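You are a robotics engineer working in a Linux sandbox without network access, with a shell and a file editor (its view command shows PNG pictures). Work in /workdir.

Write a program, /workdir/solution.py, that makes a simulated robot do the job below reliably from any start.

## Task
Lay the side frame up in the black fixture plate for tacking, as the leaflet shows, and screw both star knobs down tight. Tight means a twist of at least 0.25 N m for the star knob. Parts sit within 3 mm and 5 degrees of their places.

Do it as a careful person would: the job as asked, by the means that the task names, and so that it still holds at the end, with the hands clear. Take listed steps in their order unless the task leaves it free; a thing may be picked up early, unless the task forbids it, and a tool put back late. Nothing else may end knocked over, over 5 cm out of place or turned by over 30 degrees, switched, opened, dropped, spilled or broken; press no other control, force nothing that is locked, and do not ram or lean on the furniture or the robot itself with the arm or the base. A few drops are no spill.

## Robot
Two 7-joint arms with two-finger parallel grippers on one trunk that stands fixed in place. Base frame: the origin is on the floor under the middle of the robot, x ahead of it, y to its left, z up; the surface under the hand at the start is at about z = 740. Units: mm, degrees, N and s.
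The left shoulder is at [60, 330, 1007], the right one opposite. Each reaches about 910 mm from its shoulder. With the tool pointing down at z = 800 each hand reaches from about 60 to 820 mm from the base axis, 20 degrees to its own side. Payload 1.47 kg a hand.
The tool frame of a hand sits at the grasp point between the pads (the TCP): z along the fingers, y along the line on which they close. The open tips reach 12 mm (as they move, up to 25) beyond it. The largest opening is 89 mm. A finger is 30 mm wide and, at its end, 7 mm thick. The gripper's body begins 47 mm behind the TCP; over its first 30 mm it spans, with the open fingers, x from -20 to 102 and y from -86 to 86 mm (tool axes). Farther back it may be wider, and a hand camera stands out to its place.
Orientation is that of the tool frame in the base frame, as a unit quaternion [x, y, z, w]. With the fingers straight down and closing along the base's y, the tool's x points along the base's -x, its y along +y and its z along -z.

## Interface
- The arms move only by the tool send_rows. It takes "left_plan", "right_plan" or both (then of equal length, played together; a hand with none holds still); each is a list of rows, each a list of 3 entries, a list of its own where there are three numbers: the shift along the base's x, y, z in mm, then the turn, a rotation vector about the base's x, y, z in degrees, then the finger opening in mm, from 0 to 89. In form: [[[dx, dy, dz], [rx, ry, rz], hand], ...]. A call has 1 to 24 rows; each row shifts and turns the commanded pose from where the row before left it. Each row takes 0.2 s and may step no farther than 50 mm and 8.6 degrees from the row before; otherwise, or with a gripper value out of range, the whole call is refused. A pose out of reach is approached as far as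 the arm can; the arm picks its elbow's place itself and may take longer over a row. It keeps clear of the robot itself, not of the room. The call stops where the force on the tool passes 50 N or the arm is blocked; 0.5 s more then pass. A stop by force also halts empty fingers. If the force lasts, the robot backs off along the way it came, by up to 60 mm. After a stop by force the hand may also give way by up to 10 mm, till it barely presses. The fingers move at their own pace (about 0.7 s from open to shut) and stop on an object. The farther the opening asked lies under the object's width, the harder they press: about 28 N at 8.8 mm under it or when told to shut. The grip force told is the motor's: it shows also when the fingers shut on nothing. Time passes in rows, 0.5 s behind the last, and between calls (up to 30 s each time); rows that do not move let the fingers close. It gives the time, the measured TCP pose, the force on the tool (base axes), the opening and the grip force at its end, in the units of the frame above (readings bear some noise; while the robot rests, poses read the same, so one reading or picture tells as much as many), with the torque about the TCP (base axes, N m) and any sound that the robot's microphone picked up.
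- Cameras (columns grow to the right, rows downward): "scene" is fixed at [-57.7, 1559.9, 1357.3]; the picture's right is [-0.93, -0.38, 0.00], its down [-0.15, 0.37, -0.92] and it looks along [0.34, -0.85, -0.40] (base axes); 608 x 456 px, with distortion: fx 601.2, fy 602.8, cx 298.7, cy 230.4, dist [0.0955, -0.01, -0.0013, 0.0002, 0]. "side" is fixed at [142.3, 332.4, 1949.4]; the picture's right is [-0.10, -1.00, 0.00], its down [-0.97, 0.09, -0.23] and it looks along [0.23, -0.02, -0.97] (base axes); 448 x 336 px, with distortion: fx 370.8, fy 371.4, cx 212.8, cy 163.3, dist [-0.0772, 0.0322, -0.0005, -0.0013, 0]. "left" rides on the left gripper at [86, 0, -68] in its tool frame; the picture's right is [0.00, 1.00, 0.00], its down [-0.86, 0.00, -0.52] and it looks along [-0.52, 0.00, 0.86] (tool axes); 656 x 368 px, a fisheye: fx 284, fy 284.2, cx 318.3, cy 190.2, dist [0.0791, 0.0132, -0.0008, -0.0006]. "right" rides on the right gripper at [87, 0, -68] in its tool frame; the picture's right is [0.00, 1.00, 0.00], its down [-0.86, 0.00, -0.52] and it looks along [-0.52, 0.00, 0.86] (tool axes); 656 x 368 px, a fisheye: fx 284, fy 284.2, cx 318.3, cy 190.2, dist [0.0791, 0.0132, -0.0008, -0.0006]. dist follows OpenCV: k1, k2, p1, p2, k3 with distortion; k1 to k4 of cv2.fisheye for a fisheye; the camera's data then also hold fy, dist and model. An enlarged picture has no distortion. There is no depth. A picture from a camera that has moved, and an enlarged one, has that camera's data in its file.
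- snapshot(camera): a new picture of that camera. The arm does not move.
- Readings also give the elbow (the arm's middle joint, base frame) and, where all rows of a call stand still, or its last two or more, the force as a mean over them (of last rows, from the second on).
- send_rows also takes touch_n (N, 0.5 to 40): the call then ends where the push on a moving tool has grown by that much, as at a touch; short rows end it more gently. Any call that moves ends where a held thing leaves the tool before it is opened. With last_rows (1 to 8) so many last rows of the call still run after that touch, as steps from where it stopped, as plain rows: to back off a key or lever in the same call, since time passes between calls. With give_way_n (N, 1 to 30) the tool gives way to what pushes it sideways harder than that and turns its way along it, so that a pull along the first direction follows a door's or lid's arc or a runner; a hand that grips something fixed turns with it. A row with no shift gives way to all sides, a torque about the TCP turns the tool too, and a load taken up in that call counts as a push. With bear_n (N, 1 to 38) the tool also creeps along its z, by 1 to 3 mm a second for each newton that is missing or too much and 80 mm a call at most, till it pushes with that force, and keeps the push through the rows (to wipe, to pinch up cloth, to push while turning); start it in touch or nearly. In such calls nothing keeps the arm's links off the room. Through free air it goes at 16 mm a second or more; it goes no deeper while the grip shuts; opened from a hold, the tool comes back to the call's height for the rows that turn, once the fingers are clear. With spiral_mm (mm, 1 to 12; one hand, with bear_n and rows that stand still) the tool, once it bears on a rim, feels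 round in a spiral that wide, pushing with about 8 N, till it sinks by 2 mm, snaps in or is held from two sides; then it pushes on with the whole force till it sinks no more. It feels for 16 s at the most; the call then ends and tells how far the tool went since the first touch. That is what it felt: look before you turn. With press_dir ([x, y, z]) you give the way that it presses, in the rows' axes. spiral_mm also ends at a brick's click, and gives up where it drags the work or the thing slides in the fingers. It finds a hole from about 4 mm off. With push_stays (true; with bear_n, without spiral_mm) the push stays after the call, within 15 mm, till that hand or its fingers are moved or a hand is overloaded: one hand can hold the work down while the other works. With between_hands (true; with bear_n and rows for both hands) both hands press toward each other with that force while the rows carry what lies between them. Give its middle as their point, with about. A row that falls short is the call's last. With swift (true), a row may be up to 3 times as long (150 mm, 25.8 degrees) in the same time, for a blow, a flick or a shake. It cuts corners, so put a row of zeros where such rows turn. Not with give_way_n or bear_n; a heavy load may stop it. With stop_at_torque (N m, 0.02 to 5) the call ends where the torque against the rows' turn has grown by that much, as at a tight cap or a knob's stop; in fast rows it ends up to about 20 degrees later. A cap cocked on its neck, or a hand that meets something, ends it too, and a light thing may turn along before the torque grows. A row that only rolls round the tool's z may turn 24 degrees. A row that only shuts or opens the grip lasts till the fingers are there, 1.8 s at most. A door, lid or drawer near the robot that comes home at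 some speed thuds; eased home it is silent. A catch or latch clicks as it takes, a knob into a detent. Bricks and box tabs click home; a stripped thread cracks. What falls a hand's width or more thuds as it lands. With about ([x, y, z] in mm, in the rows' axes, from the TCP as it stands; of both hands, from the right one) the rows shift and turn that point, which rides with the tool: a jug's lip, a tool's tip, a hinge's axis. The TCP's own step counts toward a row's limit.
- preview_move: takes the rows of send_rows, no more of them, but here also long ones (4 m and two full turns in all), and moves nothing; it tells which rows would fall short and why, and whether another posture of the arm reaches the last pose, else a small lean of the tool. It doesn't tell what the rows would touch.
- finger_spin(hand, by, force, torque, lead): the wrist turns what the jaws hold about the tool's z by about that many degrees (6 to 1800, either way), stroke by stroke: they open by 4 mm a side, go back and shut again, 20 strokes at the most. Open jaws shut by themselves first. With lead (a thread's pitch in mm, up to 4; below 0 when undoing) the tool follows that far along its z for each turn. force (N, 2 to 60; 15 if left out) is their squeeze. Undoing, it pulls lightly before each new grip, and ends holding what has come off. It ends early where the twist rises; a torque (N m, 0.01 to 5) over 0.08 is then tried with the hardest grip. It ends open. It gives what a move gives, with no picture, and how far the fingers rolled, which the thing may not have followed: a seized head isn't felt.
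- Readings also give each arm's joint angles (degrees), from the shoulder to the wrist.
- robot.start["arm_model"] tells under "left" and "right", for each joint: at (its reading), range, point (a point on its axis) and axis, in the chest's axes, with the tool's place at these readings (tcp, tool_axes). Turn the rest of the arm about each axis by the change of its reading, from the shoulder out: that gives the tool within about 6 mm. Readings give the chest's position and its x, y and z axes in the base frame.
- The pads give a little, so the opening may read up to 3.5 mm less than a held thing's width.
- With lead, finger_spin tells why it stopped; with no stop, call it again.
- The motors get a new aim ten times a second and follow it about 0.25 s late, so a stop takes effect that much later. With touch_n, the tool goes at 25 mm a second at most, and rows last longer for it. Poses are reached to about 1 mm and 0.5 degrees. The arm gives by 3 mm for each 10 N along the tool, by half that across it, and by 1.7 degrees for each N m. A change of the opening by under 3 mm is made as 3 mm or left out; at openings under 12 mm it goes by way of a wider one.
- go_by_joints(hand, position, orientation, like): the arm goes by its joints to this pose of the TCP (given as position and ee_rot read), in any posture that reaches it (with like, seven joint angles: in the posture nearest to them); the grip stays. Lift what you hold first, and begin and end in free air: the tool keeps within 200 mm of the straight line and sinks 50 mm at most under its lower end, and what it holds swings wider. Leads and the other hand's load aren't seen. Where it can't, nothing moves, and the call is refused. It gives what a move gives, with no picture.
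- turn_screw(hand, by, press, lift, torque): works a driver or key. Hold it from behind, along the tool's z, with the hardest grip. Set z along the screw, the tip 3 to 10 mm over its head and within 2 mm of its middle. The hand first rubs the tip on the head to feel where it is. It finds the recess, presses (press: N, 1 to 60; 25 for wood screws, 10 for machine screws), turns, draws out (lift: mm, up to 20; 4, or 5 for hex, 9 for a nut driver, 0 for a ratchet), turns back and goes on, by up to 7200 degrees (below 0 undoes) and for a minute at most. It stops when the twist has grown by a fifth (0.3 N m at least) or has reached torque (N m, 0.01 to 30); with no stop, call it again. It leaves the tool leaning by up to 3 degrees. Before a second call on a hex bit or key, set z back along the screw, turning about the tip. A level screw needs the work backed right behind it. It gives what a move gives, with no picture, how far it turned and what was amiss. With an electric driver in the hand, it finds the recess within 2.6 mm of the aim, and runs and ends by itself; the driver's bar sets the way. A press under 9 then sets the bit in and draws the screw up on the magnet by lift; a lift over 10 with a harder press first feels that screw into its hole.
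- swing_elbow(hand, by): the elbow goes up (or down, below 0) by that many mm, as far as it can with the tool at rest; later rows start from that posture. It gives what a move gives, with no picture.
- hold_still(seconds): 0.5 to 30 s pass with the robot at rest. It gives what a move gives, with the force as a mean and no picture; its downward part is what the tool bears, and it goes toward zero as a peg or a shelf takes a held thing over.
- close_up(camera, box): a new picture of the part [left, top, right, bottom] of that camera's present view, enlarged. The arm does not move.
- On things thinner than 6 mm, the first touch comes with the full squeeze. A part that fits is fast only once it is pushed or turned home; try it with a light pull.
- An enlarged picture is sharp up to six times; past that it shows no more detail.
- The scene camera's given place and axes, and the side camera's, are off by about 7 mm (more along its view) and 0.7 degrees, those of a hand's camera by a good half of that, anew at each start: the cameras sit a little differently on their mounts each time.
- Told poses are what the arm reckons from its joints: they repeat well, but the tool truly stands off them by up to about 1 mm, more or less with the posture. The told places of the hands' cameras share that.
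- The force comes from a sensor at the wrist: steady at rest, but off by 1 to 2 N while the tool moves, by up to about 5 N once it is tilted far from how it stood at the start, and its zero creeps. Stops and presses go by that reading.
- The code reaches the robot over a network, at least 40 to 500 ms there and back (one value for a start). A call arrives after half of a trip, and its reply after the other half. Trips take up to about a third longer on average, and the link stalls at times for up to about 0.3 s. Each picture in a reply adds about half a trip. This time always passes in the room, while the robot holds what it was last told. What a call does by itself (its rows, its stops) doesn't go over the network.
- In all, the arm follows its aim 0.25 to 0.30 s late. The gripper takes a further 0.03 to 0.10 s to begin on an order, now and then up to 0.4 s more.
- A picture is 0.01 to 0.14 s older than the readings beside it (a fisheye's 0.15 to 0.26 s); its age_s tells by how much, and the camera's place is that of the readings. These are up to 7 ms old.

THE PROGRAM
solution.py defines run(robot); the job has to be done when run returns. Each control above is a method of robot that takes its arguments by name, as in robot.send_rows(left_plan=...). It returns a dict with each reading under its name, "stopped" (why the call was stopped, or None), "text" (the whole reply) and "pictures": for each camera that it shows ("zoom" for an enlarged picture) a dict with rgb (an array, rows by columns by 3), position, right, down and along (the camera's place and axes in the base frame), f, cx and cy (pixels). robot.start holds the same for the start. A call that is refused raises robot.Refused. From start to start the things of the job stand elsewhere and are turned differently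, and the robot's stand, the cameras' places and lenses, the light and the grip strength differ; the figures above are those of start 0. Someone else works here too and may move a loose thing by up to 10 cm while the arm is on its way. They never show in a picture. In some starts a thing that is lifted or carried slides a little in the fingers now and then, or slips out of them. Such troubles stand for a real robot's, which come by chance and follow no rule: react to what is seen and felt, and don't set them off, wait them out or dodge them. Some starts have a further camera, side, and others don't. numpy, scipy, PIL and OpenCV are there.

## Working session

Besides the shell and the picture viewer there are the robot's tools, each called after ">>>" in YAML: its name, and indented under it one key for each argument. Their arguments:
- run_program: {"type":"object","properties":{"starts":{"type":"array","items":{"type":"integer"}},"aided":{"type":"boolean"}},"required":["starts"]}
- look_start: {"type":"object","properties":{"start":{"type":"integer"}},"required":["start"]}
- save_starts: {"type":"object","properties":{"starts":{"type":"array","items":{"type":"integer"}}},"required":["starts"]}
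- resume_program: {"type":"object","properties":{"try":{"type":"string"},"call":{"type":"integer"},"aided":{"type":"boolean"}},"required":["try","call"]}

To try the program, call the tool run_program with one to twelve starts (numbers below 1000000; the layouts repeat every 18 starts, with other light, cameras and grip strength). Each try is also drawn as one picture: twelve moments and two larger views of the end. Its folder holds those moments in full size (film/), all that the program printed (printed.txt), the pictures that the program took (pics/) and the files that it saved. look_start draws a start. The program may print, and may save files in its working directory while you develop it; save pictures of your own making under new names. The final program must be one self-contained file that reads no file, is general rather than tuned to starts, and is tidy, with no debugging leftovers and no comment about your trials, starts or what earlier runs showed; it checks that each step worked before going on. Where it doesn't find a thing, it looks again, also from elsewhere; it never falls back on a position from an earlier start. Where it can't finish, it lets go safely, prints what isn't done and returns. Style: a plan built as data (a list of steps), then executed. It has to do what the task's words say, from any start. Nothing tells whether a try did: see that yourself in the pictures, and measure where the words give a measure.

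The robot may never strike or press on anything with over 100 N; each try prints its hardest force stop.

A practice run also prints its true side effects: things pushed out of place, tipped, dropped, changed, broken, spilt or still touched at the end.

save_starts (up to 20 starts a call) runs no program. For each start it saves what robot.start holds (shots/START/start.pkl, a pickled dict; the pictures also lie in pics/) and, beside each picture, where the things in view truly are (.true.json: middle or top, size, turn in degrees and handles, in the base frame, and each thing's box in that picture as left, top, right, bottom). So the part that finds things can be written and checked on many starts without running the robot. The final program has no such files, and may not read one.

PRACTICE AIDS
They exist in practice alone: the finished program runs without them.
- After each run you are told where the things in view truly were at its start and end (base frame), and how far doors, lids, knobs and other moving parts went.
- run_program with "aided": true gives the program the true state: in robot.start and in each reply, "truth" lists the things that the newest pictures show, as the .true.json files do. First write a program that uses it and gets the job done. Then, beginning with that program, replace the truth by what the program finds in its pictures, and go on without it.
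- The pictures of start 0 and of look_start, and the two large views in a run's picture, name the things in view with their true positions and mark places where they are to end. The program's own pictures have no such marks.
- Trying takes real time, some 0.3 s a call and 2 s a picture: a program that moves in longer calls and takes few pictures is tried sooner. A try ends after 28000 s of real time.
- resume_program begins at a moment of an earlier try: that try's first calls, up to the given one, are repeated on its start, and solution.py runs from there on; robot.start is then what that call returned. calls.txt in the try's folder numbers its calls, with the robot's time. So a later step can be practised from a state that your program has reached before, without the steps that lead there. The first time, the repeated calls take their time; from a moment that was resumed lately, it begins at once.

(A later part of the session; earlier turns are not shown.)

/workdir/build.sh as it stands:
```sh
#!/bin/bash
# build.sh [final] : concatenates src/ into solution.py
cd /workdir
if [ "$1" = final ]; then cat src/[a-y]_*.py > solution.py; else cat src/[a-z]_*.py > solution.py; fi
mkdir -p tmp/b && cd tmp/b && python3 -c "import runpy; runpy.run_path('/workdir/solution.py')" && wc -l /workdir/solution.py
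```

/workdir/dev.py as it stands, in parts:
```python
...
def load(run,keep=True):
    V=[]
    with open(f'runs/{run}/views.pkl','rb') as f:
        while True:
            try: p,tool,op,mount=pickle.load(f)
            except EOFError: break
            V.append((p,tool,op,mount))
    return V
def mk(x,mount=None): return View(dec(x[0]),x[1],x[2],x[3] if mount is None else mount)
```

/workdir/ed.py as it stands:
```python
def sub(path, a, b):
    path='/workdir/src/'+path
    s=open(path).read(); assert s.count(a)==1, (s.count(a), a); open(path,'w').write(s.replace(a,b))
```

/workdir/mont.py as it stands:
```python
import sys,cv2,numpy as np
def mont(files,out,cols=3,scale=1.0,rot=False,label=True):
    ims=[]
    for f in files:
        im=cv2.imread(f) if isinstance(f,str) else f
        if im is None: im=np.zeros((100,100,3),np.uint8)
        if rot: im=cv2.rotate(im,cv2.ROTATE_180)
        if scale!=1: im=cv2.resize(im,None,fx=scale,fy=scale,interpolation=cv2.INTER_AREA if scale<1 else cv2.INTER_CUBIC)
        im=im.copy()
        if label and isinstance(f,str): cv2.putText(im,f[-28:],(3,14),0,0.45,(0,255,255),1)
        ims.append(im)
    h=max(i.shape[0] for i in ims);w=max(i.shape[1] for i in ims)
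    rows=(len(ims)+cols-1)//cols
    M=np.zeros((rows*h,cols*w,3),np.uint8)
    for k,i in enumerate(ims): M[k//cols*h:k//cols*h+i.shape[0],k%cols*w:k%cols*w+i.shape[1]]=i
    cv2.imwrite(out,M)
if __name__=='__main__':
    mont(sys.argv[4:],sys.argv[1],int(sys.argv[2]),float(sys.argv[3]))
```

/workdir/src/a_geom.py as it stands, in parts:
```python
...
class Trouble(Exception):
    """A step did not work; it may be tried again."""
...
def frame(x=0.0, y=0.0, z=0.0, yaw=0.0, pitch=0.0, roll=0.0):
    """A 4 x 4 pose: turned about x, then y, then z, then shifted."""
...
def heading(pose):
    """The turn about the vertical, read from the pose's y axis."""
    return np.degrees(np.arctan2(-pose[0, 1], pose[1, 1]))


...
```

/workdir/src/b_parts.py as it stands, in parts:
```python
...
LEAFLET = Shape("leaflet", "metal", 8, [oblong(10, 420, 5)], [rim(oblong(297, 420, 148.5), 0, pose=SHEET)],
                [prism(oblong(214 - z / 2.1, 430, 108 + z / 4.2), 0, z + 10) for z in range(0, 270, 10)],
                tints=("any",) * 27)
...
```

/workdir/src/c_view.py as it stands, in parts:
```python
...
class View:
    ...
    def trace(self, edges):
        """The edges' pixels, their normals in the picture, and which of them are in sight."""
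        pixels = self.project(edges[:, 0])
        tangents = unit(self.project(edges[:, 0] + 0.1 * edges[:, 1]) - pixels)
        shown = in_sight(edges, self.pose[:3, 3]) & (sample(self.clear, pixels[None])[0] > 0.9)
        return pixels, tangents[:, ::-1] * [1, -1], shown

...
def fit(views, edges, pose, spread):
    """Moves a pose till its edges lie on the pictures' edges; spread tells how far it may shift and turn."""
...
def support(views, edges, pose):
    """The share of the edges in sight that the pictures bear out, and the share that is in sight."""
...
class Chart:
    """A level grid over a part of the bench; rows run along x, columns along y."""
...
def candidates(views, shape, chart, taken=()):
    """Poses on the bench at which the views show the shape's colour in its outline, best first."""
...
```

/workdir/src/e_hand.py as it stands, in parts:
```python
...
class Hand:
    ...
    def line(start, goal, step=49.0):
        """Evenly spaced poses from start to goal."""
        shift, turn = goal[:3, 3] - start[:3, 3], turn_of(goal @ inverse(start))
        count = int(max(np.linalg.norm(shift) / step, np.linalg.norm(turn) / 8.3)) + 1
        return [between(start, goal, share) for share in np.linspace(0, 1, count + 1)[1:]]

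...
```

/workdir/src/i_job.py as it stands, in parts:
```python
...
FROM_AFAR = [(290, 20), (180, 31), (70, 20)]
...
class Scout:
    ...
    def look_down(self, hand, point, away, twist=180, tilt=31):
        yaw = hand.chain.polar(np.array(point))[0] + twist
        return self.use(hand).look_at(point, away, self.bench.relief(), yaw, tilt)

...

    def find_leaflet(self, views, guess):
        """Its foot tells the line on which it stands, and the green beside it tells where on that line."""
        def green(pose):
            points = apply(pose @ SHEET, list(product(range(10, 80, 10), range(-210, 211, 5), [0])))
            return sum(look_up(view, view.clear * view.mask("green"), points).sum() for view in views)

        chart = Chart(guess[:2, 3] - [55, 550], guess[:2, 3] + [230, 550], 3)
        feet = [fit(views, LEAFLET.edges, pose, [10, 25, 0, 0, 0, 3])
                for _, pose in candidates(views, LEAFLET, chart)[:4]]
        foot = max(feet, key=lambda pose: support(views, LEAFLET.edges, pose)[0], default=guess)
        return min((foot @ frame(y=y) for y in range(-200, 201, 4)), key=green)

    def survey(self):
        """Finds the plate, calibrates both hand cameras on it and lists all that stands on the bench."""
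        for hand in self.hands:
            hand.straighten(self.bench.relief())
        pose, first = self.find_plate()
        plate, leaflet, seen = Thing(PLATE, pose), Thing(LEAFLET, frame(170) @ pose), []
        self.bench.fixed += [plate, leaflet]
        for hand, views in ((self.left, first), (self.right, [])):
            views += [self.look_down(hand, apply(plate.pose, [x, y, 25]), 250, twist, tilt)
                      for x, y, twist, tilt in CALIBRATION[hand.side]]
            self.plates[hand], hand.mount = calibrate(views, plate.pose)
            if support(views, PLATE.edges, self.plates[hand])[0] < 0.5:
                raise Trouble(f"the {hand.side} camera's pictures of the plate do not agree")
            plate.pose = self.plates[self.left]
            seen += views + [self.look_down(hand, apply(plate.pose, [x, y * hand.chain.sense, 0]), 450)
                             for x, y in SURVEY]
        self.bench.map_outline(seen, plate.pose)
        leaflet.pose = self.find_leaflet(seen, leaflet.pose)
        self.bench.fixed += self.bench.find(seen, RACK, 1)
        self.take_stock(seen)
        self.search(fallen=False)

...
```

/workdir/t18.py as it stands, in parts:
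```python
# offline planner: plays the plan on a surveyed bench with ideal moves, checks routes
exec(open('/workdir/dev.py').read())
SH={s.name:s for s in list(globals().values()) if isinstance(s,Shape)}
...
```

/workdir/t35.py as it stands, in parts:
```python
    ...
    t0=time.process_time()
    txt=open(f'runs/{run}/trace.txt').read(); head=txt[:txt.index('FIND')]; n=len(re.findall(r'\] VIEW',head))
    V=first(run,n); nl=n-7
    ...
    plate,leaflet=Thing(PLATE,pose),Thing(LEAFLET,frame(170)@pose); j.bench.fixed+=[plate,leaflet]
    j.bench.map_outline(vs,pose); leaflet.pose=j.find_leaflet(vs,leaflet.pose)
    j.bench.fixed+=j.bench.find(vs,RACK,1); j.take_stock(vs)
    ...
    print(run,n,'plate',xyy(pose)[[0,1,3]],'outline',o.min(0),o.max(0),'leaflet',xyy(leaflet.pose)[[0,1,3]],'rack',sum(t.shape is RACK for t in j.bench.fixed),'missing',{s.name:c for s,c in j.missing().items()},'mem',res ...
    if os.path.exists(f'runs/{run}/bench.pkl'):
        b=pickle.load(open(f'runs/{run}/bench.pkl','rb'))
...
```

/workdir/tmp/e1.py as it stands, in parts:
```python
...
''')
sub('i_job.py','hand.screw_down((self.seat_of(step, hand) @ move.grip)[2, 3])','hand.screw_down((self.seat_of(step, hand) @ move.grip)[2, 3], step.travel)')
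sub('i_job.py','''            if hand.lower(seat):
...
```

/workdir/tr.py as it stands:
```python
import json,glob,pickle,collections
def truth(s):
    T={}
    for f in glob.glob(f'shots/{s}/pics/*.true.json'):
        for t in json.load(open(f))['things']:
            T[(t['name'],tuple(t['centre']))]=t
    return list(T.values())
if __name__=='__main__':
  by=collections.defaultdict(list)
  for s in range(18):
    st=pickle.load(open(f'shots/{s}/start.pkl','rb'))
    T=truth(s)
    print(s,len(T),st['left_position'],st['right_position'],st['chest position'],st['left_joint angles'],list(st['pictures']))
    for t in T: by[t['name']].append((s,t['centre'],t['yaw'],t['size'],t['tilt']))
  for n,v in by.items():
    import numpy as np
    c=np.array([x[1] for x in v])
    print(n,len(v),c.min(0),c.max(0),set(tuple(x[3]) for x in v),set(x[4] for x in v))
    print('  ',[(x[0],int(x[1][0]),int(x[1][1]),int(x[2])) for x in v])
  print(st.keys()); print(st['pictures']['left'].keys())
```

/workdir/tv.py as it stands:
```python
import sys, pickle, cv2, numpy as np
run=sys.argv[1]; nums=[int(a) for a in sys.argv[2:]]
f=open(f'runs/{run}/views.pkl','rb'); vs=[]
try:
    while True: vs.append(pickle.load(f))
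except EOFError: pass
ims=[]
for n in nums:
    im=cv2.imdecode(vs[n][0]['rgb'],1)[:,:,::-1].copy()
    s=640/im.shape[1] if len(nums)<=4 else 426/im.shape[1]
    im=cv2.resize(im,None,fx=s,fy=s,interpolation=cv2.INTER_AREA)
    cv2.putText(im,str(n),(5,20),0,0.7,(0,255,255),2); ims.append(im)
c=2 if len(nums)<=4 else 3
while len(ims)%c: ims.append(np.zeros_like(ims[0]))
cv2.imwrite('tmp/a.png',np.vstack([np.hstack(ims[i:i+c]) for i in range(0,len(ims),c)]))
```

```bash
cd /workdir && cat > t50.py <<'E'
# leaflet finding over recorded views
exec(open('/workdir/dev.py').read())
import re,os
def first(run,n):
    V=[]
    with open(f'runs/{run}/views.pkl','rb') as f:
        while len(V)<n:
            try: V.append(pickle.load(f))
            except EOFError: break
    return V
for run in sys.argv[1:]:
    try:
        txt=open(f'runs/{run}/trace.txt').read(); head=txt[:txt.index('FIND')]; n=len(re.findall(r'\] VIEW',head))
        b=pickle.load(open(f'runs/{run}/bench.pkl','rb'))
    except Exception as e: print(run,'skip'); continue
    V=first(run,n); nl=n-7
    vs=[mk(x,b['mounts'][0 if k<nl else 1]) for k,x in enumerate(V)]
    guess=frame(170)@b['plates'][0]
    chart = Chart(guess[:2, 3] - [55, 550], guess[:2, 3] + [230, 550], 3)
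    c=candidates(vs, LEAFLET, chart)[:4]
    feet=[fit(vs, LEAFLET.edges, pose, [10, 25, 0, 0, 0, 3]) for _,pose in c]
    s=[round(float(support(vs,LEAFLET.edges,p)[0]),2) for p in feet]
    L=[p for nme,p in b['fixed'] if nme=='leaflet'][0]
    print(run,[round(x,2) for x,_ in c],s,'rel',np.round((L-b['plates'][0])[:2,3]),round(heading(L),1),flush=True)
E
time python3 t50.py $(ls -d runs/02[4-9]* runs/03* | xargs -n1 basename)
```

```text
024_start41 [0.59, 0.32] [0.48, 0.13] rel [227.  55.] -7.8
024_start45 [0.52, 0.48, 0.45, 0.43] [0.51, 0.47, 0.4, 0.41] rel [224.  27.] -3.1
025_start39 [0.49, 0.44, 0.35] [0.47, 0.33, 0.12] rel [219. -99.] 2.9
025_start40 skip
025_start44 [0.54, 0.51] [0.44, 0.27] rel [217. -55.] 0.1
025_start45 [0.5, 0.46, 0.45, 0.41] [0.53, 0.49, 0.41, 0.39] rel [224.  28.] -3.1
025_start48 [0.57, 0.53, 0.53, 0.49] [0.43, 0.39, 0.36, 0.29] rel [228.  86.] 5.5
025_start53 [0.48, 0.42, 0.4] [0.38, 0.31, 0.13] rel [214.   1.] 7.9
028_start100 skip
028_start101 [0.53, 0.47] [0.15, 0.57] rel [ 216. -116.] 1.2
028_start102 [0.58, 0.54, 0.53, 0.51] [0.45, 0.44, 0.36, 0.3] rel [229.  86.] 5.0
028_start103 [0.48, 0.46, 0.43, 0.42] [0.38, 0.37, 0.35, 0.3] rel [147. -93.] -2.9
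028_start104 skip
028_start105 [0.52, 0.45] [0.49, 0.38] rel [197. -48.] -3.0
028_start106 skip
028_start107 skip
028_start108 [0.5, 0.47, 0.44, 0.43] [0.46, 0.22, 0.25, 0.28] rel [190. 124.] -4.9
028_start109 [0.54, 0.5, 0.48, 0.44] [0.37, 0.27, 0.25, 0.27] rel [176.  77.] 4.3
028_start110 skip
028_start111 [0.5, 0.48, 0.45, 0.44] [0.38, 0.39, 0.15, 0.25] rel [219. -95.] 3.3
029_start111 [0.5, 0.48, 0.45, 0.44] [0.35, 0.4, 0.21, 0.27] rel [221. -94.] 2.7
029_start112 [0.53, 0.52, 0.47, 0.46] [0.5, 0.52, 0.52, 0.45] rel [221.  -2.] -2.7
029_start113 [0.57, 0.33] [0.53, 0.18] rel [226.  52.] -8.1
029_start114 [0.49, 0.46, 0.46, 0.38] [0.29, 0.26, 0.36, 0.2] rel [211.  21.] -3.6
029_start115 [0.52, 0.46, 0.46, 0.42] [0.41, 0.43, 0.43, 0.1] rel [222.  19.] 4.6
029_start116 [0.5, 0.45, 0.44] [0.32, 0.35, 0.23] rel [219. -55.] -0.1
030_start117 [0.5, 0.49, 0.46, 0.39] [0.48, 0.45, 0.37, 0.17] rel [223.  28.] -2.8
030_start118 [0.58, 0.51, 0.5, 0.45] [0.5, 0.33, 0.37, 0.36] rel [187.  43.] -2.5
030_start119 [0.52, 0.5, 0.4] [0.27, 0.41, 0.34] rel [ 216. -113.] 0.2
030_start120 [0.58, 0.54, 0.53, 0.5] [0.45, 0.51, 0.47, 0.39] rel [229.  85.] 4.5
030_start121 [0.53, 0.49, 0.32, 0.32] [0.55, 0.48, 0.27, 0.23] rel [148. -94.] -2.4
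030_start122 [0.47, 0.45] [0.55, 0.16] rel [ 203. -102.] 10.2
031_start123 [0.54, 0.46, 0.41, 0.3] [0.6, 0.56, 0.46, 0.26] rel [198. -48.] -3.1
031_start124 [0.52, 0.47, 0.47, 0.37] [0.28, 0.27, 0.29, 0.3] rel [147. -31.] 2.0
031_start125 [0.5, 0.41] [0.49, 0.12] rel [218.   1.] 8.4
031_start126 [0.5, 0.48, 0.42, 0.41] [0.46, 0.34, 0.23, 0.24] rel [191. 128.] -5.5
031_start127 [0.54, 0.5, 0.49, 0.45] [0.35, 0.35, 0.45, 0.35] rel [177.  78.] 4.3
031_start128 [0.51, 0.42, 0.41] [0.37, 0.23, 0.25] rel [202. -74.] -9.8
real	1m24.210s
user	1m22.894s
sys	0m0.940s
```

```bash
cd /workdir && python3 --version && cp -r src tmp/src_v8 && python3 - <<'E'
from ed import sub
sub('i_job.py','''    def find_leaflet(self, views, guess):
        """Its foot tells the line on which it stands, and the green beside it tells where on that line."""''','''    def find_leaflet(self, views, behind):
        """It stands behind the plate; its foot tells on which line, and the green beside it where on that line."""''')
sub('i_job.py','''        chart = Chart(guess[:2, 3] - [55, 550], guess[:2, 3] + [230, 550], 3)
        feet = [fit(views, LEAFLET.edges, pose, [10, 25, 0, 0, 0, 3])
                for _, pose in candidates(views, LEAFLET, chart)[:4]]
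        foot = max(feet, key=lambda pose: support(views, LEAFLET.edges, pose)[0], default=guess)
''','''        chart, sides = Chart(behind[:2] - [55, 550], behind[:2] + [230, 550], 3), list(FROM_AFAR)
        while not (peaks := candidates(views, LEAFLET, chart)):
            if not sides:
                raise Trouble("the leaflet was not found")
            views = views + [self.look_down(self.left, behind, 450, *sides.pop())]
        feet = [fit(views, LEAFLET.edges, pose, [10, 25, 0, 0, 0, 3]) for _, pose in peaks[:4]]
        foot = max(feet, key=lambda pose: support(views, LEAFLET.edges, pose)[0])
''')
sub('i_job.py','self.find_leaflet(seen, leaflet.pose)','self.find_leaflet(seen, leaflet.pose[:3, 3])')
sub('i_job.py','''        self.bench.fixed += [plate, leaflet]
''','''        self.bench.fixed += [plate, leaflet]  # till the leaflet is seen, the hands keep out from behind the plate
''')
E
sed -i 's/j.find_leaflet(vs,leaflet.pose)/j.find_leaflet(vs,leaflet.pose[:3,3])/' t35.py
grep -h "FIND pin rack" runs/0[23]*/trace.txt | sed 's/.*FIND pin rack//' | awk '{print ($1=="[]")?"none":"found"}' | sort | uniq -c; grep "FIND pin rack \[\]" runs/0[23]*/trace.txt | head; grep -h "FIND pin rack" runs/0[23]*/trace.txt | sed 's/.*\] \[//; s/[],].*//' | sort -n | head -8; cat dev.py | head -20
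```

```text
Python 3.13.15
     53 found
      1 none
runs/025_start53/trace.txt:[113|54] FIND pin rack [] []

0.71
0.75
0.75
0.75
0.76
0.78
0.79
import pickle,glob,sys,time
for f in sorted(glob.glob('/workdir/src/[a-y]_*.py')): exec(compile(open(f).read(),f,'exec'))
from mont import mont
from tr import truth
np.set_printoptions(precision=2,suppress=True,linewidth=160)
def dec(p):
    p=dict(p)
    if p['rgb'].ndim<3: p['rgb']=cv2.imdecode(p['rgb'],1)
    return p
def draw(v,items,scale=1,crop=None):
    im=cv2.resize(v.rgb.astype(np.uint8)[:,:,::-1],None,fx=scale,fy=scale,interpolation=cv2.INTER_CUBIC)
    for sh,pose in items:
        e=moved(pose,sh.edges if hasattr(sh,'edges') else sh); px,_,shown=v.trace(e); q,_,found=v.match(e,3)
        ok=found&(np.linalg.norm(q-px,axis=1)<1.2)
        for u,s,o in zip(px,shown,ok):
            if s: cv2.circle(im,tuple(int(round(x)) for x in ((u+.5)*scale-.5)*8),7,(255,0,255) if o else (0,255,255),-1,cv2.LINE_AA,3)
    if crop:
        c=v.project(apply(items[0][1],[0,0,getattr(items[0][0],'level',0)]))*scale
        im=cv2.getRectSubPix(im,(crop,crop),tuple(map(float,c)))
    return im
```

```bash
cd /workdir && grep "FIND\|SURVEY" runs/025_start53/trace.txt | head -20 | cut -c1-200; python3 t35.py 025_start53 031_start125; python3 tv.py 025_start53 0 1 5 6 7 8 13 14 15
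```

```text
[113|54] FIND pin rack [] []
[113|54] FIND rail [(373.0, 451.0, -0.0), (449.0, 552.0, 12.0)] [0.79, 0.76, 0.28, 0.27, 0.17, 0.14]
[113|54] FIND cross tube [] [0.38, 0.32, 0.3, 0.25, 0.22, 0.2]
[113|54] FIND gusset [(522.0, 336.0, 63.0), (289.0, 337.0, 125.0), (440.0, 351.0, 145.0)] [0.79, 0.73, 0.67, 0.06]
[113|54] FIND clamp bar [] []
[113|54] FIND collar [(281.0, 179.0, -0.0)] [1.0, 0.13]
[113|54] FIND star knob [(306.0, 245.0, -28.0)] [0.86, 0.11, 0.09, 0.08]
[113|54] FIND pin [(604.0, 36.0, -0.0)] [0.85, 0.49, 0.13, 0.1, 0.07, 0.07]
[131|60] FIND cross tube [] [0.11, 0.07, 0.06, 0.04, 0.03, 0.03]
[131|60] FIND gusset [] [0.06, 0.06, 0.05, 0.03, 0.03, 0.03]
[131|60] FIND clamp bar [] []
[131|60] FIND collar [] [0.22]
[131|60] FIND star knob [] []
[131|60] FIND pin [] [0.26, 0.2, 0.12, 0.11, 0.09, 0.07]
[171|75] FIND cross tube [] [0.26, 0.23, 0.21, 0.16, 0.1, 0.07]
[171|75] FIND gusset [] [0.36, 0.19, 0.18, 0.13, 0.12, 0.03]
[171|75] FIND clamp bar [] []
[171|75] FIND collar [] []
[171|75] FIND star knob [] []
[171|75] FIND pin [] [0.36, 0.21, 0.19, 0.11, 0.1, 0.1]
025_start53 16 plate [455.93 100.19   0.06] outline [ 188. -608.] [980. 804.] leaflet [670.59 101.62   8.06] rack 1 missing {} mem 380 t 15
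   differs cross tube [ 412.05 -397.22  740.    -34.82] 471.2
   differs cross tube [ 284.71 -384.34  740.     53.39] 541.7
   differs cross tube [ 599.83 -121.68  740.     86.9 ] 138.1
   differs gusset [278.78 104.86 740.   -44.35] 232.7
   differs clamp bar [ 301.47 -228.61  740.    -24.05] 999
   differs clamp bar [ 451.01 -190.25  740.     84.03] 999
   differs collar [ 280.42 -122.82  740.     -0.  ] 302.1
   differs star knob [ 365.4  -134.04  740.     13.39] 383.6
   differs star knob [303.19 243.87 740.   -27.77] 2.6
   differs pin [307.25 -48.83 740.    -0.  ] 308.6
   differs pin [ 575.73 -322.07  740.     -0.  ] 358.7
   differs pin [ 549.94 -373.67  740.     -0.  ] 412.7
031_start125 16 plate [455.59 100.27   0.03] outline [ 188. -608.] [980. 804.] leaflet [669.85 101.38   7.94] rack 1 missing {} mem 439 t 15
```

View /workdir/tmp/a.png

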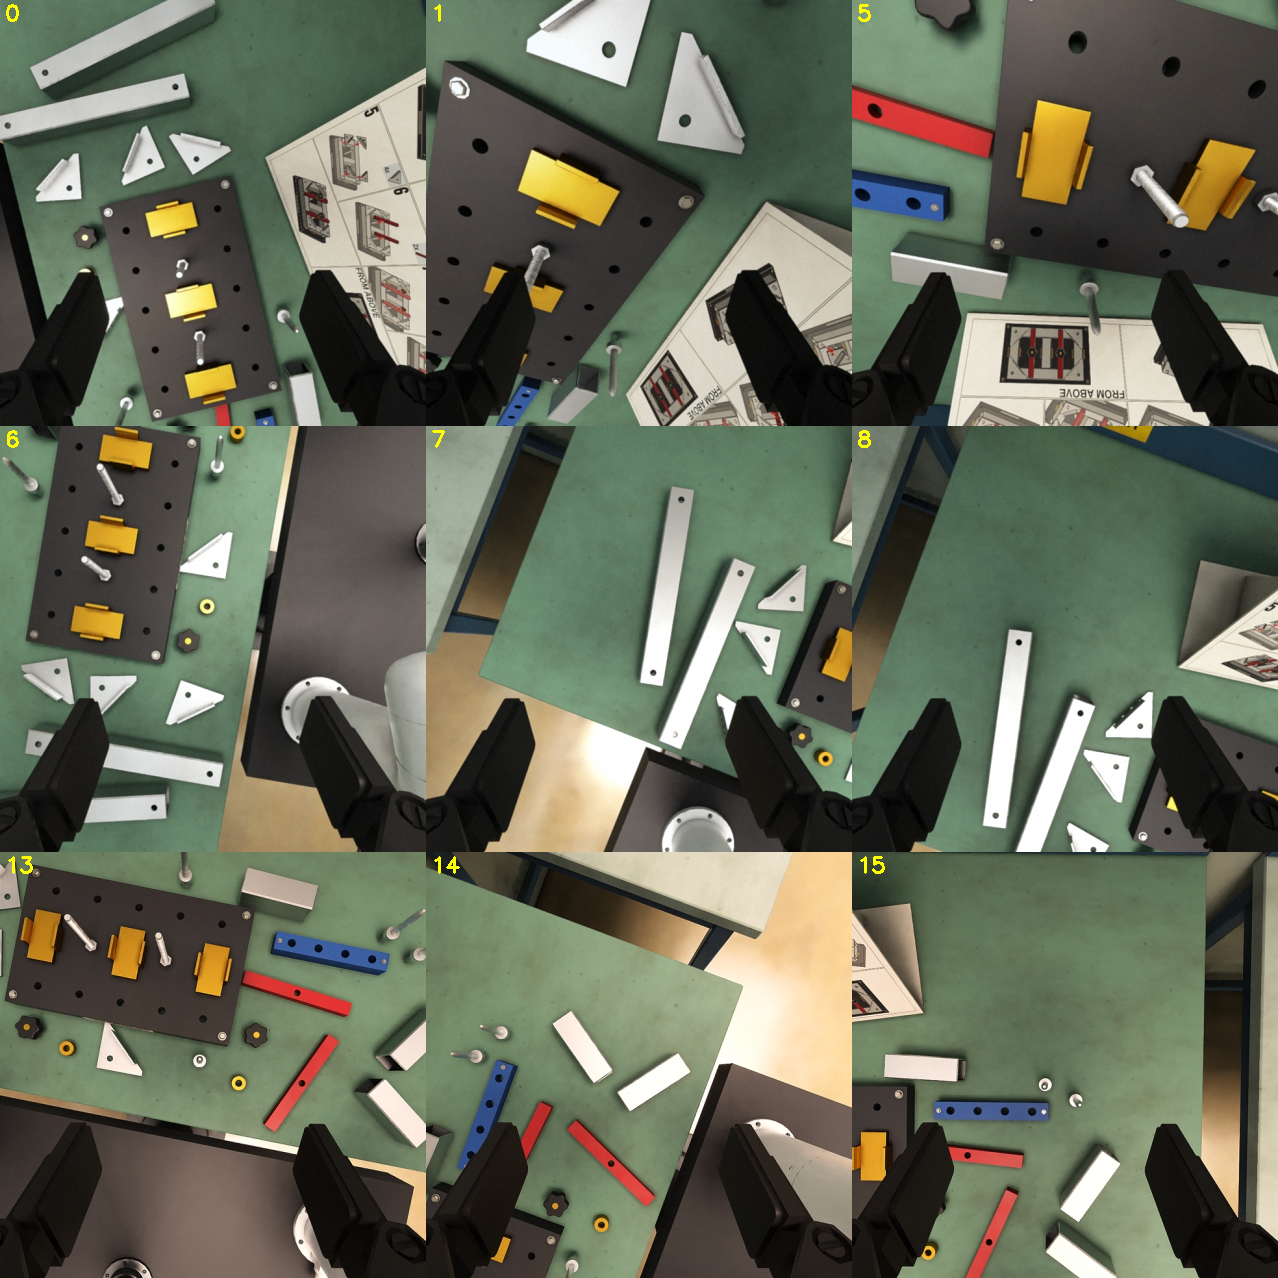

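```bash
cd /workdir && ./build.sh final && python3 lint.py; grep -n "open(\|pickle\|truth\|dbg" solution.py; md5sum solution.py; cp solution.py tmp/solution_final1.py
```

```text
1892 /workdir/solution.py
unused run
unused top run
df21369367b3f533ce3964a8f691f679  solution.py
```

>>> run_program:
  starts: [216,217,218,219,220,221]
  aided: false

```text
start 216: the program ran to its end; ended at 1204 s after 590 calls; force stops 0; side effects: none; picture: runs/032_start216/film.png
truly, at the start (base frame, mm): locating pin middle [652.0, -133.0, 782.0], turned 151.0 degrees; corner gusset middle [282.0, 575.0, 751.0], turned 131.0 degrees; locating pin middle [377.0, -133.0, 782.0], turned -85.0 degrees; corner gusset middle [406.0, 538.0, 751.0], turned -94.0 degrees; locating pin middle [643.0, 16.0, 782.0], turned 176.0 degrees; corner gusset middle [566.0, 553.0, 751.0], turned -90.0 degrees; locating pin middle [361.0, -89.0, 782.0], turned 118.0 degrees; corner gusset middle [299.0, 275.0, 751.0], turned 116.0 degrees; short cross tube middle [279.0, 55.0, 760.0], turned -24.0 degrees; short cross tube middle [317.0, -34.0, 760.0], turned 5.0 degrees; short cross tube middle [255.0, -172.0, 760.0], turned -69.0 degrees; drilled rail middle [389.0, 816.0, 760.0], turned 172.0 degrees; clamp bar middle [419.0, -4.0, 747.0], turned -95.0 degrees; thrust collar middle [457.0, 650.0, 746.0], turned 3.0 degrees; drilled rail middle [413.0, 728.0, 760.0], turned -1.0 degrees; clamp bar middle [473.0, -54.0, 747.0], turned -93.0 degrees
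truly, at the end (base frame, mm): locating pin middle [375.0, 160.0, 789.0], turned 165.0 degrees; corner gusset middle [396.0, 420.0, 824.0], turned 90.0 degrees; locating pin middle [535.0, 160.0, 789.0], turned -51.0 degrees; corner gusset middle [515.0, 420.0, 824.0], turned 0.0 degrees; locating pin middle [535.0, 440.0, 789.0], turned -135.0 degrees; corner gusset middle [515.0, 180.0, 824.0], turned -90.0 degrees; locating pin middle [375.0, 440.0, 789.0], turned -166.0 degrees; corner gusset middle [395.0, 180.0, 824.0], turned -180.0 degrees; short cross tube middle [455.0, 300.0, 793.0], turned 0.0 degrees; short cross tube middle [456.0, 160.0, 793.0], turned 0.0 degrees; short cross tube middle [454.0, 440.0, 793.0], turned 0.0 degrees; drilled rail middle [375.0, 300.0, 793.0], turned 90.0 degrees; clamp bar middle [456.0, 238.0, 820.0], turned 0.0 degrees; thrust collar middle [455.0, 362.0, 833.0], turned -29.0 degrees; drilled rail middle [536.0, 300.0, 793.0], turned -90.0 degrees; clamp bar middle [456.0, 362.0, 820.0], turned 0.0 degrees

start 217: the program ran to its end; ended at 1612 s after 759 calls; force stops 0; side effects: none; picture: runs/032_start217/film.png
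truly, at the start (base frame, mm): locating pin middle [613.0, -160.0, 782.0], turned -148.0 degrees; corner gusset middle [286.0, 496.0, 751.0], turned -87.0 degrees; locating pin middle [578.0, 17.0, 782.0], turned -173.0 degrees; corner gusset middle [400.0, 518.0, 751.0], turned -90.0 degrees; locating pin middle [650.0, -12.0, 782.0], turned -23.0 degrees; corner gusset middle [536.0, 499.0, 751.0], turned 110.0 degrees; locating pin middle [300.0, -110.0, 782.0], turned 85.0 degrees; corner gusset middle [296.0, 267.0, 751.0], turned 168.0 degrees; short cross tube middle [295.0, -4.0, 760.0], turned -169.0 degrees; short cross tube middle [387.0, -306.0, 760.0], turned -157.0 degrees; short cross tube middle [407.0, -221.0, 760.0], turned -179.0 degrees; drilled rail middle [393.0, 619.0, 760.0], turned -1.0 degrees; clamp bar middle [407.0, -81.0, 747.0], turned -94.0 degrees; thrust collar middle [205.0, 340.0, 746.0], turned -19.0 degrees; drilled rail middle [396.0, 724.0, 760.0], turned -16.0 degrees; clamp bar middle [471.0, -62.0, 747.0], turned -80.0 degrees
truly, at the end (base frame, mm): locating pin middle [375.0, 110.0, 789.0], turned -147.0 degrees; corner gusset middle [516.0, 370.0, 824.0], turned 0.0 degrees; locating pin middle [535.0, 110.0, 789.0], turned -170.0 degrees; corner gusset middle [516.0, 130.0, 824.0], turned -90.0 degrees; locating pin middle [535.0, 390.0, 789.0], turned 8.0 degrees; corner gusset middle [396.0, 370.0, 824.0], turned 90.0 degrees; locating pin middle [375.0, 390.0, 789.0], turned 163.0 degrees; corner gusset middle [394.0, 130.0, 824.0], turned 180.0 degrees; short cross tube middle [455.0, 390.0, 793.0], turned -180.0 degrees; short cross tube middle [456.0, 110.0, 793.0], turned 180.0 degrees; short cross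 tube middle [455.0, 250.0, 793.0], turned 0.0 degrees; drilled rail middle [536.0, 250.0, 793.0], turned -90.0 degrees; clamp bar middle [454.0, 188.0, 820.0], turned -2.0 degrees; thrust collar middle [456.0, 188.0, 833.0], turned -148.0 degrees; drilled rail middle [375.0, 250.0, 793.0], turned -90.0 degrees; clamp bar middle [456.0, 312.0, 820.0], turned 0.0 degrees
cross tube (0, 0): the cross tube slipped out of the fingers
collar (0, -62): the collar slipped out of the fingers
collar (0, -62): the collar is no longer where it was
star knob (0, -62): the star knob slipped out of the fingers

start 218: the program ran to its end; ended at 1500 s after 618 calls; force stops 0; side effects: none; picture: runs/032_start218/film.png
truly, at the start (base frame, mm): locating pin middle [360.0, 42.0, 782.0], turned 161.0 degrees; corner gusset middle [262.0, 514.0, 751.0], turned -99.0 degrees; locating pin middle [567.0, 41.0, 782.0], turned -155.0 degrees; corner gusset middle [390.0, 492.0, 751.0], turned -71.0 degrees; locating pin middle [413.0, -221.0, 782.0], turned -1.0 degrees; corner gusset middle [576.0, 514.0, 751.0], turned -110.0 degrees; locating pin middle [635.0, -171.0, 782.0], turned -29.0 degrees; corner gusset middle [233.0, 237.0, 751.0], turned -35.0 degrees; short cross tube middle [214.0, 35.0, 760.0], turned 85.0 degrees; short cross tube middle [289.0, -43.0, 760.0], turned 92.0 degrees; short cross tube middle [318.0, -295.0, 760.0], turned 7.0 degrees; drilled rail middle [475.0, 608.0, 760.0], turned 0.0 degrees; clamp bar middle [423.0, -92.0, 747.0], turned -83.0 degrees; thrust collar middle [320.0, 330.0, 746.0], turned -2.0 degrees; drilled rail middle [456.0, 693.0, 760.0], turned -5.0 degrees; clamp bar middle [482.0, -53.0, 747.0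], turned -91.0 degrees
truly, at the end (base frame, mm): locating pin middle [535.0, 110.0, 789.0], turned 174.0 degrees; corner gusset middle [515.0, 130.0, 824.0], turned -90.0 degrees; locating pin middle [535.0, 391.0, 789.0], turned -127.0 degrees; corner gusset middle [396.0, 370.0, 824.0], turned 90.0 degrees; locating pin middle [375.0, 390.0, 789.0], turned 74.0 degrees; corner gusset middle [516.0, 370.0, 824.0], turned 0.0 degrees; locating pin middle [375.0, 110.0, 789.0], turned -30.0 degrees; corner gusset middle [396.0, 130.0, 824.0], turned 180.0 degrees; short cross tube middle [456.0, 250.0, 793.0], turned 180.0 degrees; short cross tube middle [456.0, 391.0, 793.0], turned -180.0 degrees; short cross tube middle [456.0, 110.0, 793.0], turned 0.0 degrees; drilled rail middle [536.0, 251.0, 793.0], turned -90.0 degrees; clamp bar middle [456.0, 312.0, 820.0], turned 0.0 degrees; thrust collar middle [455.0, 188.0, 833.0], turned -63.0 degrees; drilled rail middle [376.0, 251.0, 793.0], turned -90.0 degrees; clamp bar middle [454.0, 189.0, 820.0], turned -2.0 degrees
cross tube (0, 140): something near the cross tube has been moved

start 219: the program ran to its end; ended at 1628 s after 839 calls; force stops 0; side effects: none; picture: runs/032_start219/film.png
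truly, at the start (base frame, mm): locating pin middle [510.0, -71.0, 782.0], turned 91.0 degrees; corner gusset middle [387.0, 535.0, 751.0], turned -93.0 degrees; locating pin middle [767.0, -118.0, 782.0], turned -139.0 degrees; corner gusset middle [490.0, 491.0, 751.0], turned -86.0 degrees; locating pin middle [703.0, 38.0, 782.0], turned -73.0 degrees; corner gusset middle [619.0, 504.0, 751.0], turned 155.0 degrees; locating pin middle [625.0, -221.0, 782.0], turned 130.0 degrees; corner gusset middle [358.0, 243.0, 751.0], turned -135.0 degrees; short cross tube middle [368.0, -16.0, 760.0], turned 0.0 degrees; short cross tube middle [415.0, -80.0, 760.0], turned 0.0 degrees; short cross tube middle [467.0, -141.0, 760.0], turned 2.0 degrees; drilled rail middle [505.0, 610.0, 760.0], turned 0.0 degrees; clamp bar middle [528.0, 33.0, 747.0], turned 178.0 degrees; thrust collar middle [342.0, 344.0, 746.0], turned -85.0 degrees; drilled rail middle [539.0, 732.0, 760.0], turned 10.0 degrees; clamp bar middle [572.0, -80.0, 747.0], turned -90.0 degrees
truly, at the end (base frame, mm): locating pin middle [635.0, 390.0, 789.0], turned 29.0 degrees; corner gusset middle [615.0, 371.0, 824.0], turned 0.0 degrees; locating pin middle [475.0, 110.0, 789.0], turned 105.0 degrees; corner gusset middle [495.0, 130.0, 824.0], turned -180.0 degrees; locating pin middle [635.0, 110.0, 789.0], turned -75.0 degrees; corner gusset middle [494.0, 370.0, 824.0], turned 90.0 degrees; locating pin middle [475.0, 390.0, 789.0], turned -138.0 degrees; corner gusset middle [616.0, 130.0, 824.0], turned -90.0 degrees; short cross tube middle [555.0, 391.0, 793.0], turned 0.0 degrees; short cross tube middle [556.0, 110.0, 793.0], turned 0.0 degrees; short cross tube middle [555.0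, 251.0, 793.0], turned 0.0 degrees; drilled rail middle [474.0, 249.0, 793.0], turned -90.0 degrees; clamp bar middle [555.0, 188.0, 820.0], turned 0.0 degrees; thrust collar middle [555.0, 312.0, 833.0], turned -85.0 degrees; drilled rail middle [635.0, 250.0, 793.0], turned -90.0 degrees; clamp bar middle [555.0, 312.0, 820.0], turned 0.0 degrees
pin (80, 140): the pin did not go home
pin (80, 140): the pin is not in its place
pin (-80, -140): the pin did not go home
pin (-80, -140): the pin is not in its place
cross tube (0, 0): the cross tube slipped out of the fingers

start 220: the program ran to its end; ended at 1145 s after 589 calls; force stops 0; side effects: none; picture: runs/032_start220/film.png
truly, at the start (base frame, mm): locating pin middle [641.0, -264.0, 782.0], turned -43.0 degrees; corner gusset middle [420.0, 524.0, 751.0], turned -101.0 degrees; locating pin middle [608.0, -214.0, 782.0], turned 115.0 degrees; corner gusset middle [738.0, 506.0, 751.0], turned 175.0 degrees; locating pin middle [551.0, 34.0, 782.0], turned 96.0 degrees; corner gusset middle [606.0, 513.0, 751.0], turned 61.0 degrees; locating pin middle [732.0, 71.0, 782.0], turned 175.0 degrees; corner gusset middle [410.0, 278.0, 751.0], turned -76.0 degrees; short cross tube middle [450.0, -14.0, 760.0], turned 1.0 degrees; short cross tube middle [489.0, -89.0, 760.0], turned 0.0 degrees; short cross tube middle [519.0, -193.0, 760.0], turned -111.0 degrees; drilled rail middle [569.0, 612.0, 760.0], turned -1.0 degrees; clamp bar middle [797.0, -103.0, 747.0], turned -50.0 degrees; thrust collar middle [744.0, 292.0, 746.0], turned -99.0 degrees; drilled rail middle [567.0, 731.0, 760.0], turned 6.0 degrees; clamp bar middle [633.0, -89.0, 747.0], turned -88.0 degrees
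truly, at the end (base frame, mm): locating pin middle [524.0, 110.0, 789.0], turned -15.0 degrees; corner gusset middle [664.0, 131.0, 824.0], turned -90.0 degrees; locating pin middle [525.0, 390.0, 789.0], turned 132.0 degrees; corner gusset middle [545.0, 370.0, 824.0], turned 90.0 degrees; locating pin middle [685.0, 390.0, 789.0], turned 128.0 degrees; corner gusset middle [666.0, 370.0, 824.0], turned 0.0 degrees; locating pin middle [685.0, 110.0, 789.0], turned 174.0 degrees; corner gusset middle [545.0, 130.0, 824.0], turned 180.0 degrees; short cross tube middle [606.0, 391.0, 793.0], turned 0.0 degrees; short cross tube middle [606.0, 251.0, 793.0], turned 0.0 degrees; short cross tube middle [605.0, 110.0, 793.0], turned 0.0 degrees; drilled rail middle [685.0, 250.0, 793.0], turned -90.0 degrees; clamp bar middle [605.0, 189.0, 820.0], turned 0.0 degrees; thrust collar middle [605.0, 312.0, 833.0], turned -103.0 degrees; drilled rail middle [524.0, 250.0, 793.0], turned -90.0 degrees; clamp bar middle [606.0, 313.0, 820.0], turned 0.0 degrees

start 221: the program ran to its end; ended at 1357 s after 624 calls; force stops 0; side effects: none; picture: runs/032_start221/film.png
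truly, at the start (base frame, mm): locating pin middle [687.0, 105.0, 782.0], turned 22.0 degrees; corner gusset middle [389.0, 351.0, 751.0], turned 10.0 degrees; locating pin middle [383.0, 56.0, 782.0], turned -106.0 degrees; corner gusset middle [508.0, 400.0, 751.0], turned -109.0 degrees; locating pin middle [403.0, -255.0, 782.0], turned -71.0 degrees; corner gusset middle [620.0, 421.0, 751.0], turned -88.0 degrees; locating pin middle [506.0, -146.0, 782.0], turned 171.0 degrees; corner gusset middle [374.0, 136.0, 751.0], turned 169.0 degrees; short cross tube middle [428.0, -383.0, 760.0], turned -119.0 degrees; short cross tube middle [399.0, -97.0, 760.0], turned -4.0 degrees; short cross tube middle [742.0, -332.0, 760.0], turned -177.0 degrees; drilled rail middle [469.0, 508.0, 760.0], turned -2.0 degrees; clamp bar middle [325.0, -245.0, 747.0], turned -93.0 degrees; thrust collar middle [311.0, 301.0, 746.0], turned 113.0 degrees; drilled rail middle [492.0, 600.0, 760.0], turned 178.0 degrees; clamp bar middle [572.0, -219.0, 747.0], turned -90.0 degrees
truly, at the end (base frame, mm): locating pin middle [474.0, 290.0, 789.0], turned 39.0 degrees; corner gusset middle [616.0, 270.0, 824.0], turned 0.0 degrees; locating pin middle [475.0, 10.0, 789.0], turned -105.0 degrees; corner gusset middle [495.0, 30.0, 824.0], turned 180.0 degrees; locating pin middle [635.0, 10.0, 789.0], turned -45.0 degrees; corner gusset middle [615.0, 30.0, 824.0], turned -90.0 degrees; locating pin middle [635.0, 290.0, 789.0], turned -138.0 degrees; corner gusset middle [494.0, 269.0, 824.0], turned 90.0 degrees; short cross tube middle [556.0, 11.0, 793.0], turned 0.0 degrees; short cross tube middle [556.0, 290.0, 793.0], turned 0.0 degrees; short cross tube middle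 [555.0, 151.0, 793.0], turned -180.0 degrees; drilled rail middle [636.0, 150.0, 793.0], turned -90.0 degrees; clamp bar middle [555.0, 212.0, 820.0], turned 0.0 degrees; thrust collar middle [555.0, 212.0, 833.0], turned 112.0 degrees; drilled rail middle [474.0, 150.0, 793.0], turned 90.0 degrees; clamp bar middle [555.0, 89.0, 820.0], turned 0.0 degrees
gusset (80, -140): the gusset slipped out of the fingers
```

```bash
cd /workdir; ls runs/032_start218 runs/032_start218/film; ls runs/032_start218/pics | tail -12; tail -50 runs/032_start218/calls.txt | cut -c1-220
```

```text
runs/032_start218:
calls.txt
film
film.png
pics
printed.txt
solution.py

runs/032_start218/film:
00_0s.png
01_36s.png
02_97s.png
03_170s.png
04_247s.png
05_344s.png
06_536s.png
07_744s.png
08_921s.png
09_1084s.png
10_1338s.png
11_1500s.png
604_zoom.json
604_zoom.png
606_zoom.json
606_zoom.png
667_zoom.json
667_zoom.png
670_zoom.json
670_zoom.png
672_zoom.json
672_zoom.png
676_zoom.json
676_zoom.png
569 1386.8 s send_rows
570 1390.2 s send_rows
571 1391.9 s send_rows
572 1395.1 s send_rows
573 1396.4 s send_rows
574 1399.7 s send_rows
575 1401.1 s send_rows
576 1404.3 s send_rows
577 1405.8 s send_rows
578 1409.2 s send_rows
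579 1410.5 s send_rows
580 1413.6 s send_rows
581 1415.0 s send_rows
582 1419.1 s send_rows
583 1421.2 s send_rows
584 1424.3 s send_rows
585 1425.7 s send_rows
586 1427.4 s send_rows
587 1430.7 s send_rows
588 1432.1 s send_rows
589 1435.2 s send_rows
590 1436.7 s send_rows
591 1442.5 s send_rows
592 1444.2 s send_rows
593 1447.4 s send_rows
594 1448.9 s send_rows
595 1454.6 s send_rows
596 1455.9 s send_rows
597 1459.1 s send_rows
598 1460.2 s send_rows
599 1461.3 s send_rows
600 1463.1 s send_rows
601 1468.8 s send_rows
602 1470.6 s send_rows
603 1472.3 s send_rows
604 1474.2 s send_rows
605 1477.5 s send_rows
606 1479.3 s go_by_joints
607 1480.5 s send_rows
608 1482.0 s send_rows
609 1482.4 s close_up
610 1485.5 s send_rows
611 1486.0 s close_up
612 1489.3 s send_rows
613 1489.7 s close_up
614 1492.6 s send_rows
615 1494.2 s go_by_joints
616 1495.3 s send_rows
617 1495.7 s close_up
618 1500.3 s send_rows
```

View /workdir/runs/032_start218/film.png

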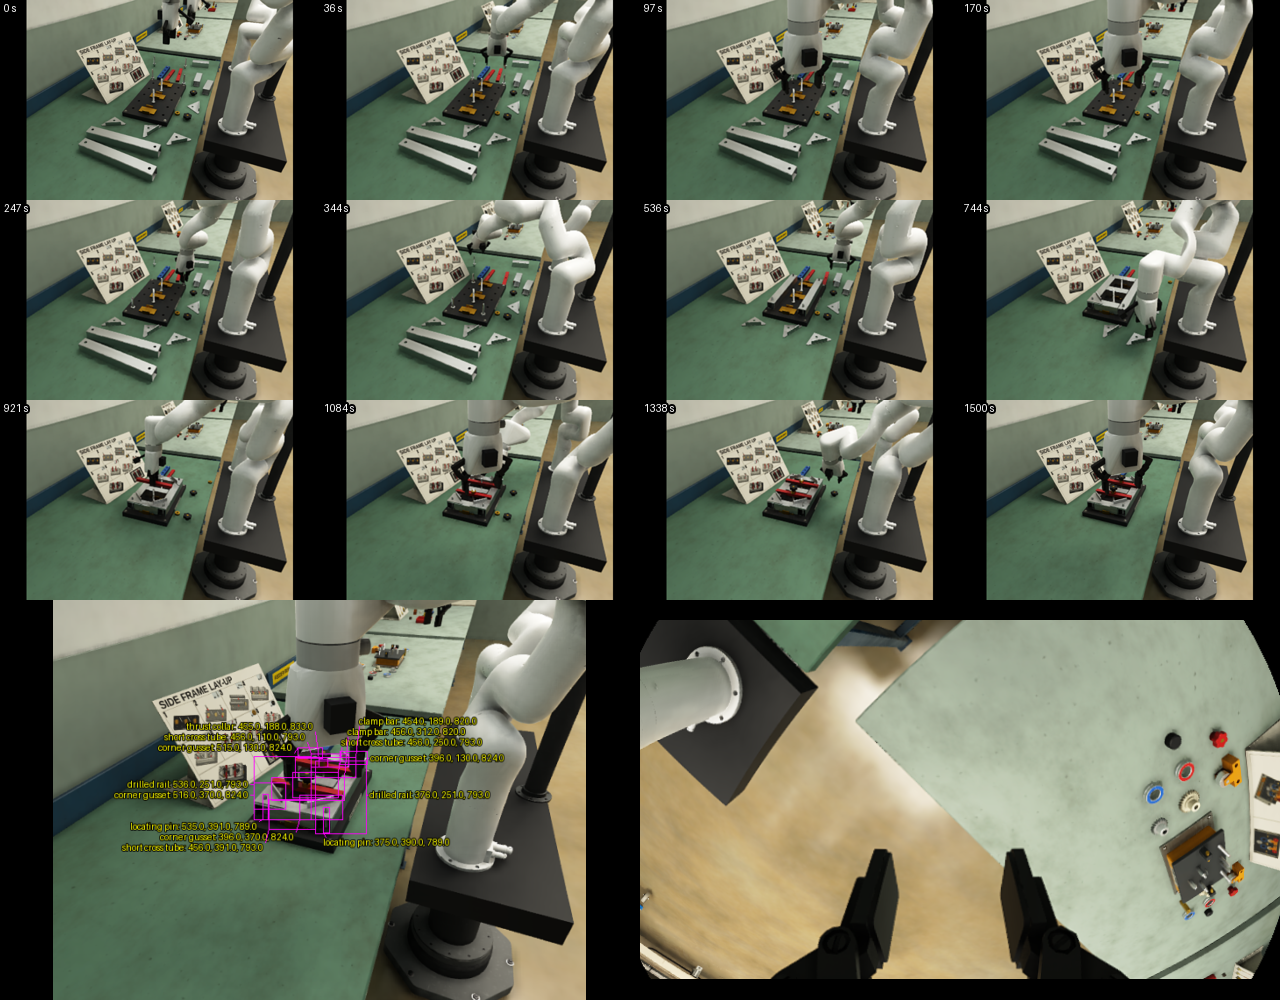

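```bash
cd /workdir && cat > last.py <<'E'
import sys,glob,cv2,numpy as np
ims=[]
for r in sys.argv[1:]:
    ps=sorted(glob.glob(r+'/pics/*_zoom.png'),key=lambda p:int(p.split('/')[-1].split('_')[0]))
    for p in (ps[-4],ps[-1]):
        im=cv2.resize(cv2.imread(p),(380,380),interpolation=cv2.INTER_AREA); cv2.putText(im,r.split('_')[-1],(5,20),0,0.7,(0,255,255),2); ims.append(im)
while len(ims)%4: ims.append(np.zeros_like(ims[0]))
cv2.imwrite('tmp/a.png',np.vstack([np.hstack(ims[i:i+4]) for i in range(0,len(ims),4)]))
E
python3 last.py runs/032*
```

```text
(no output)
```

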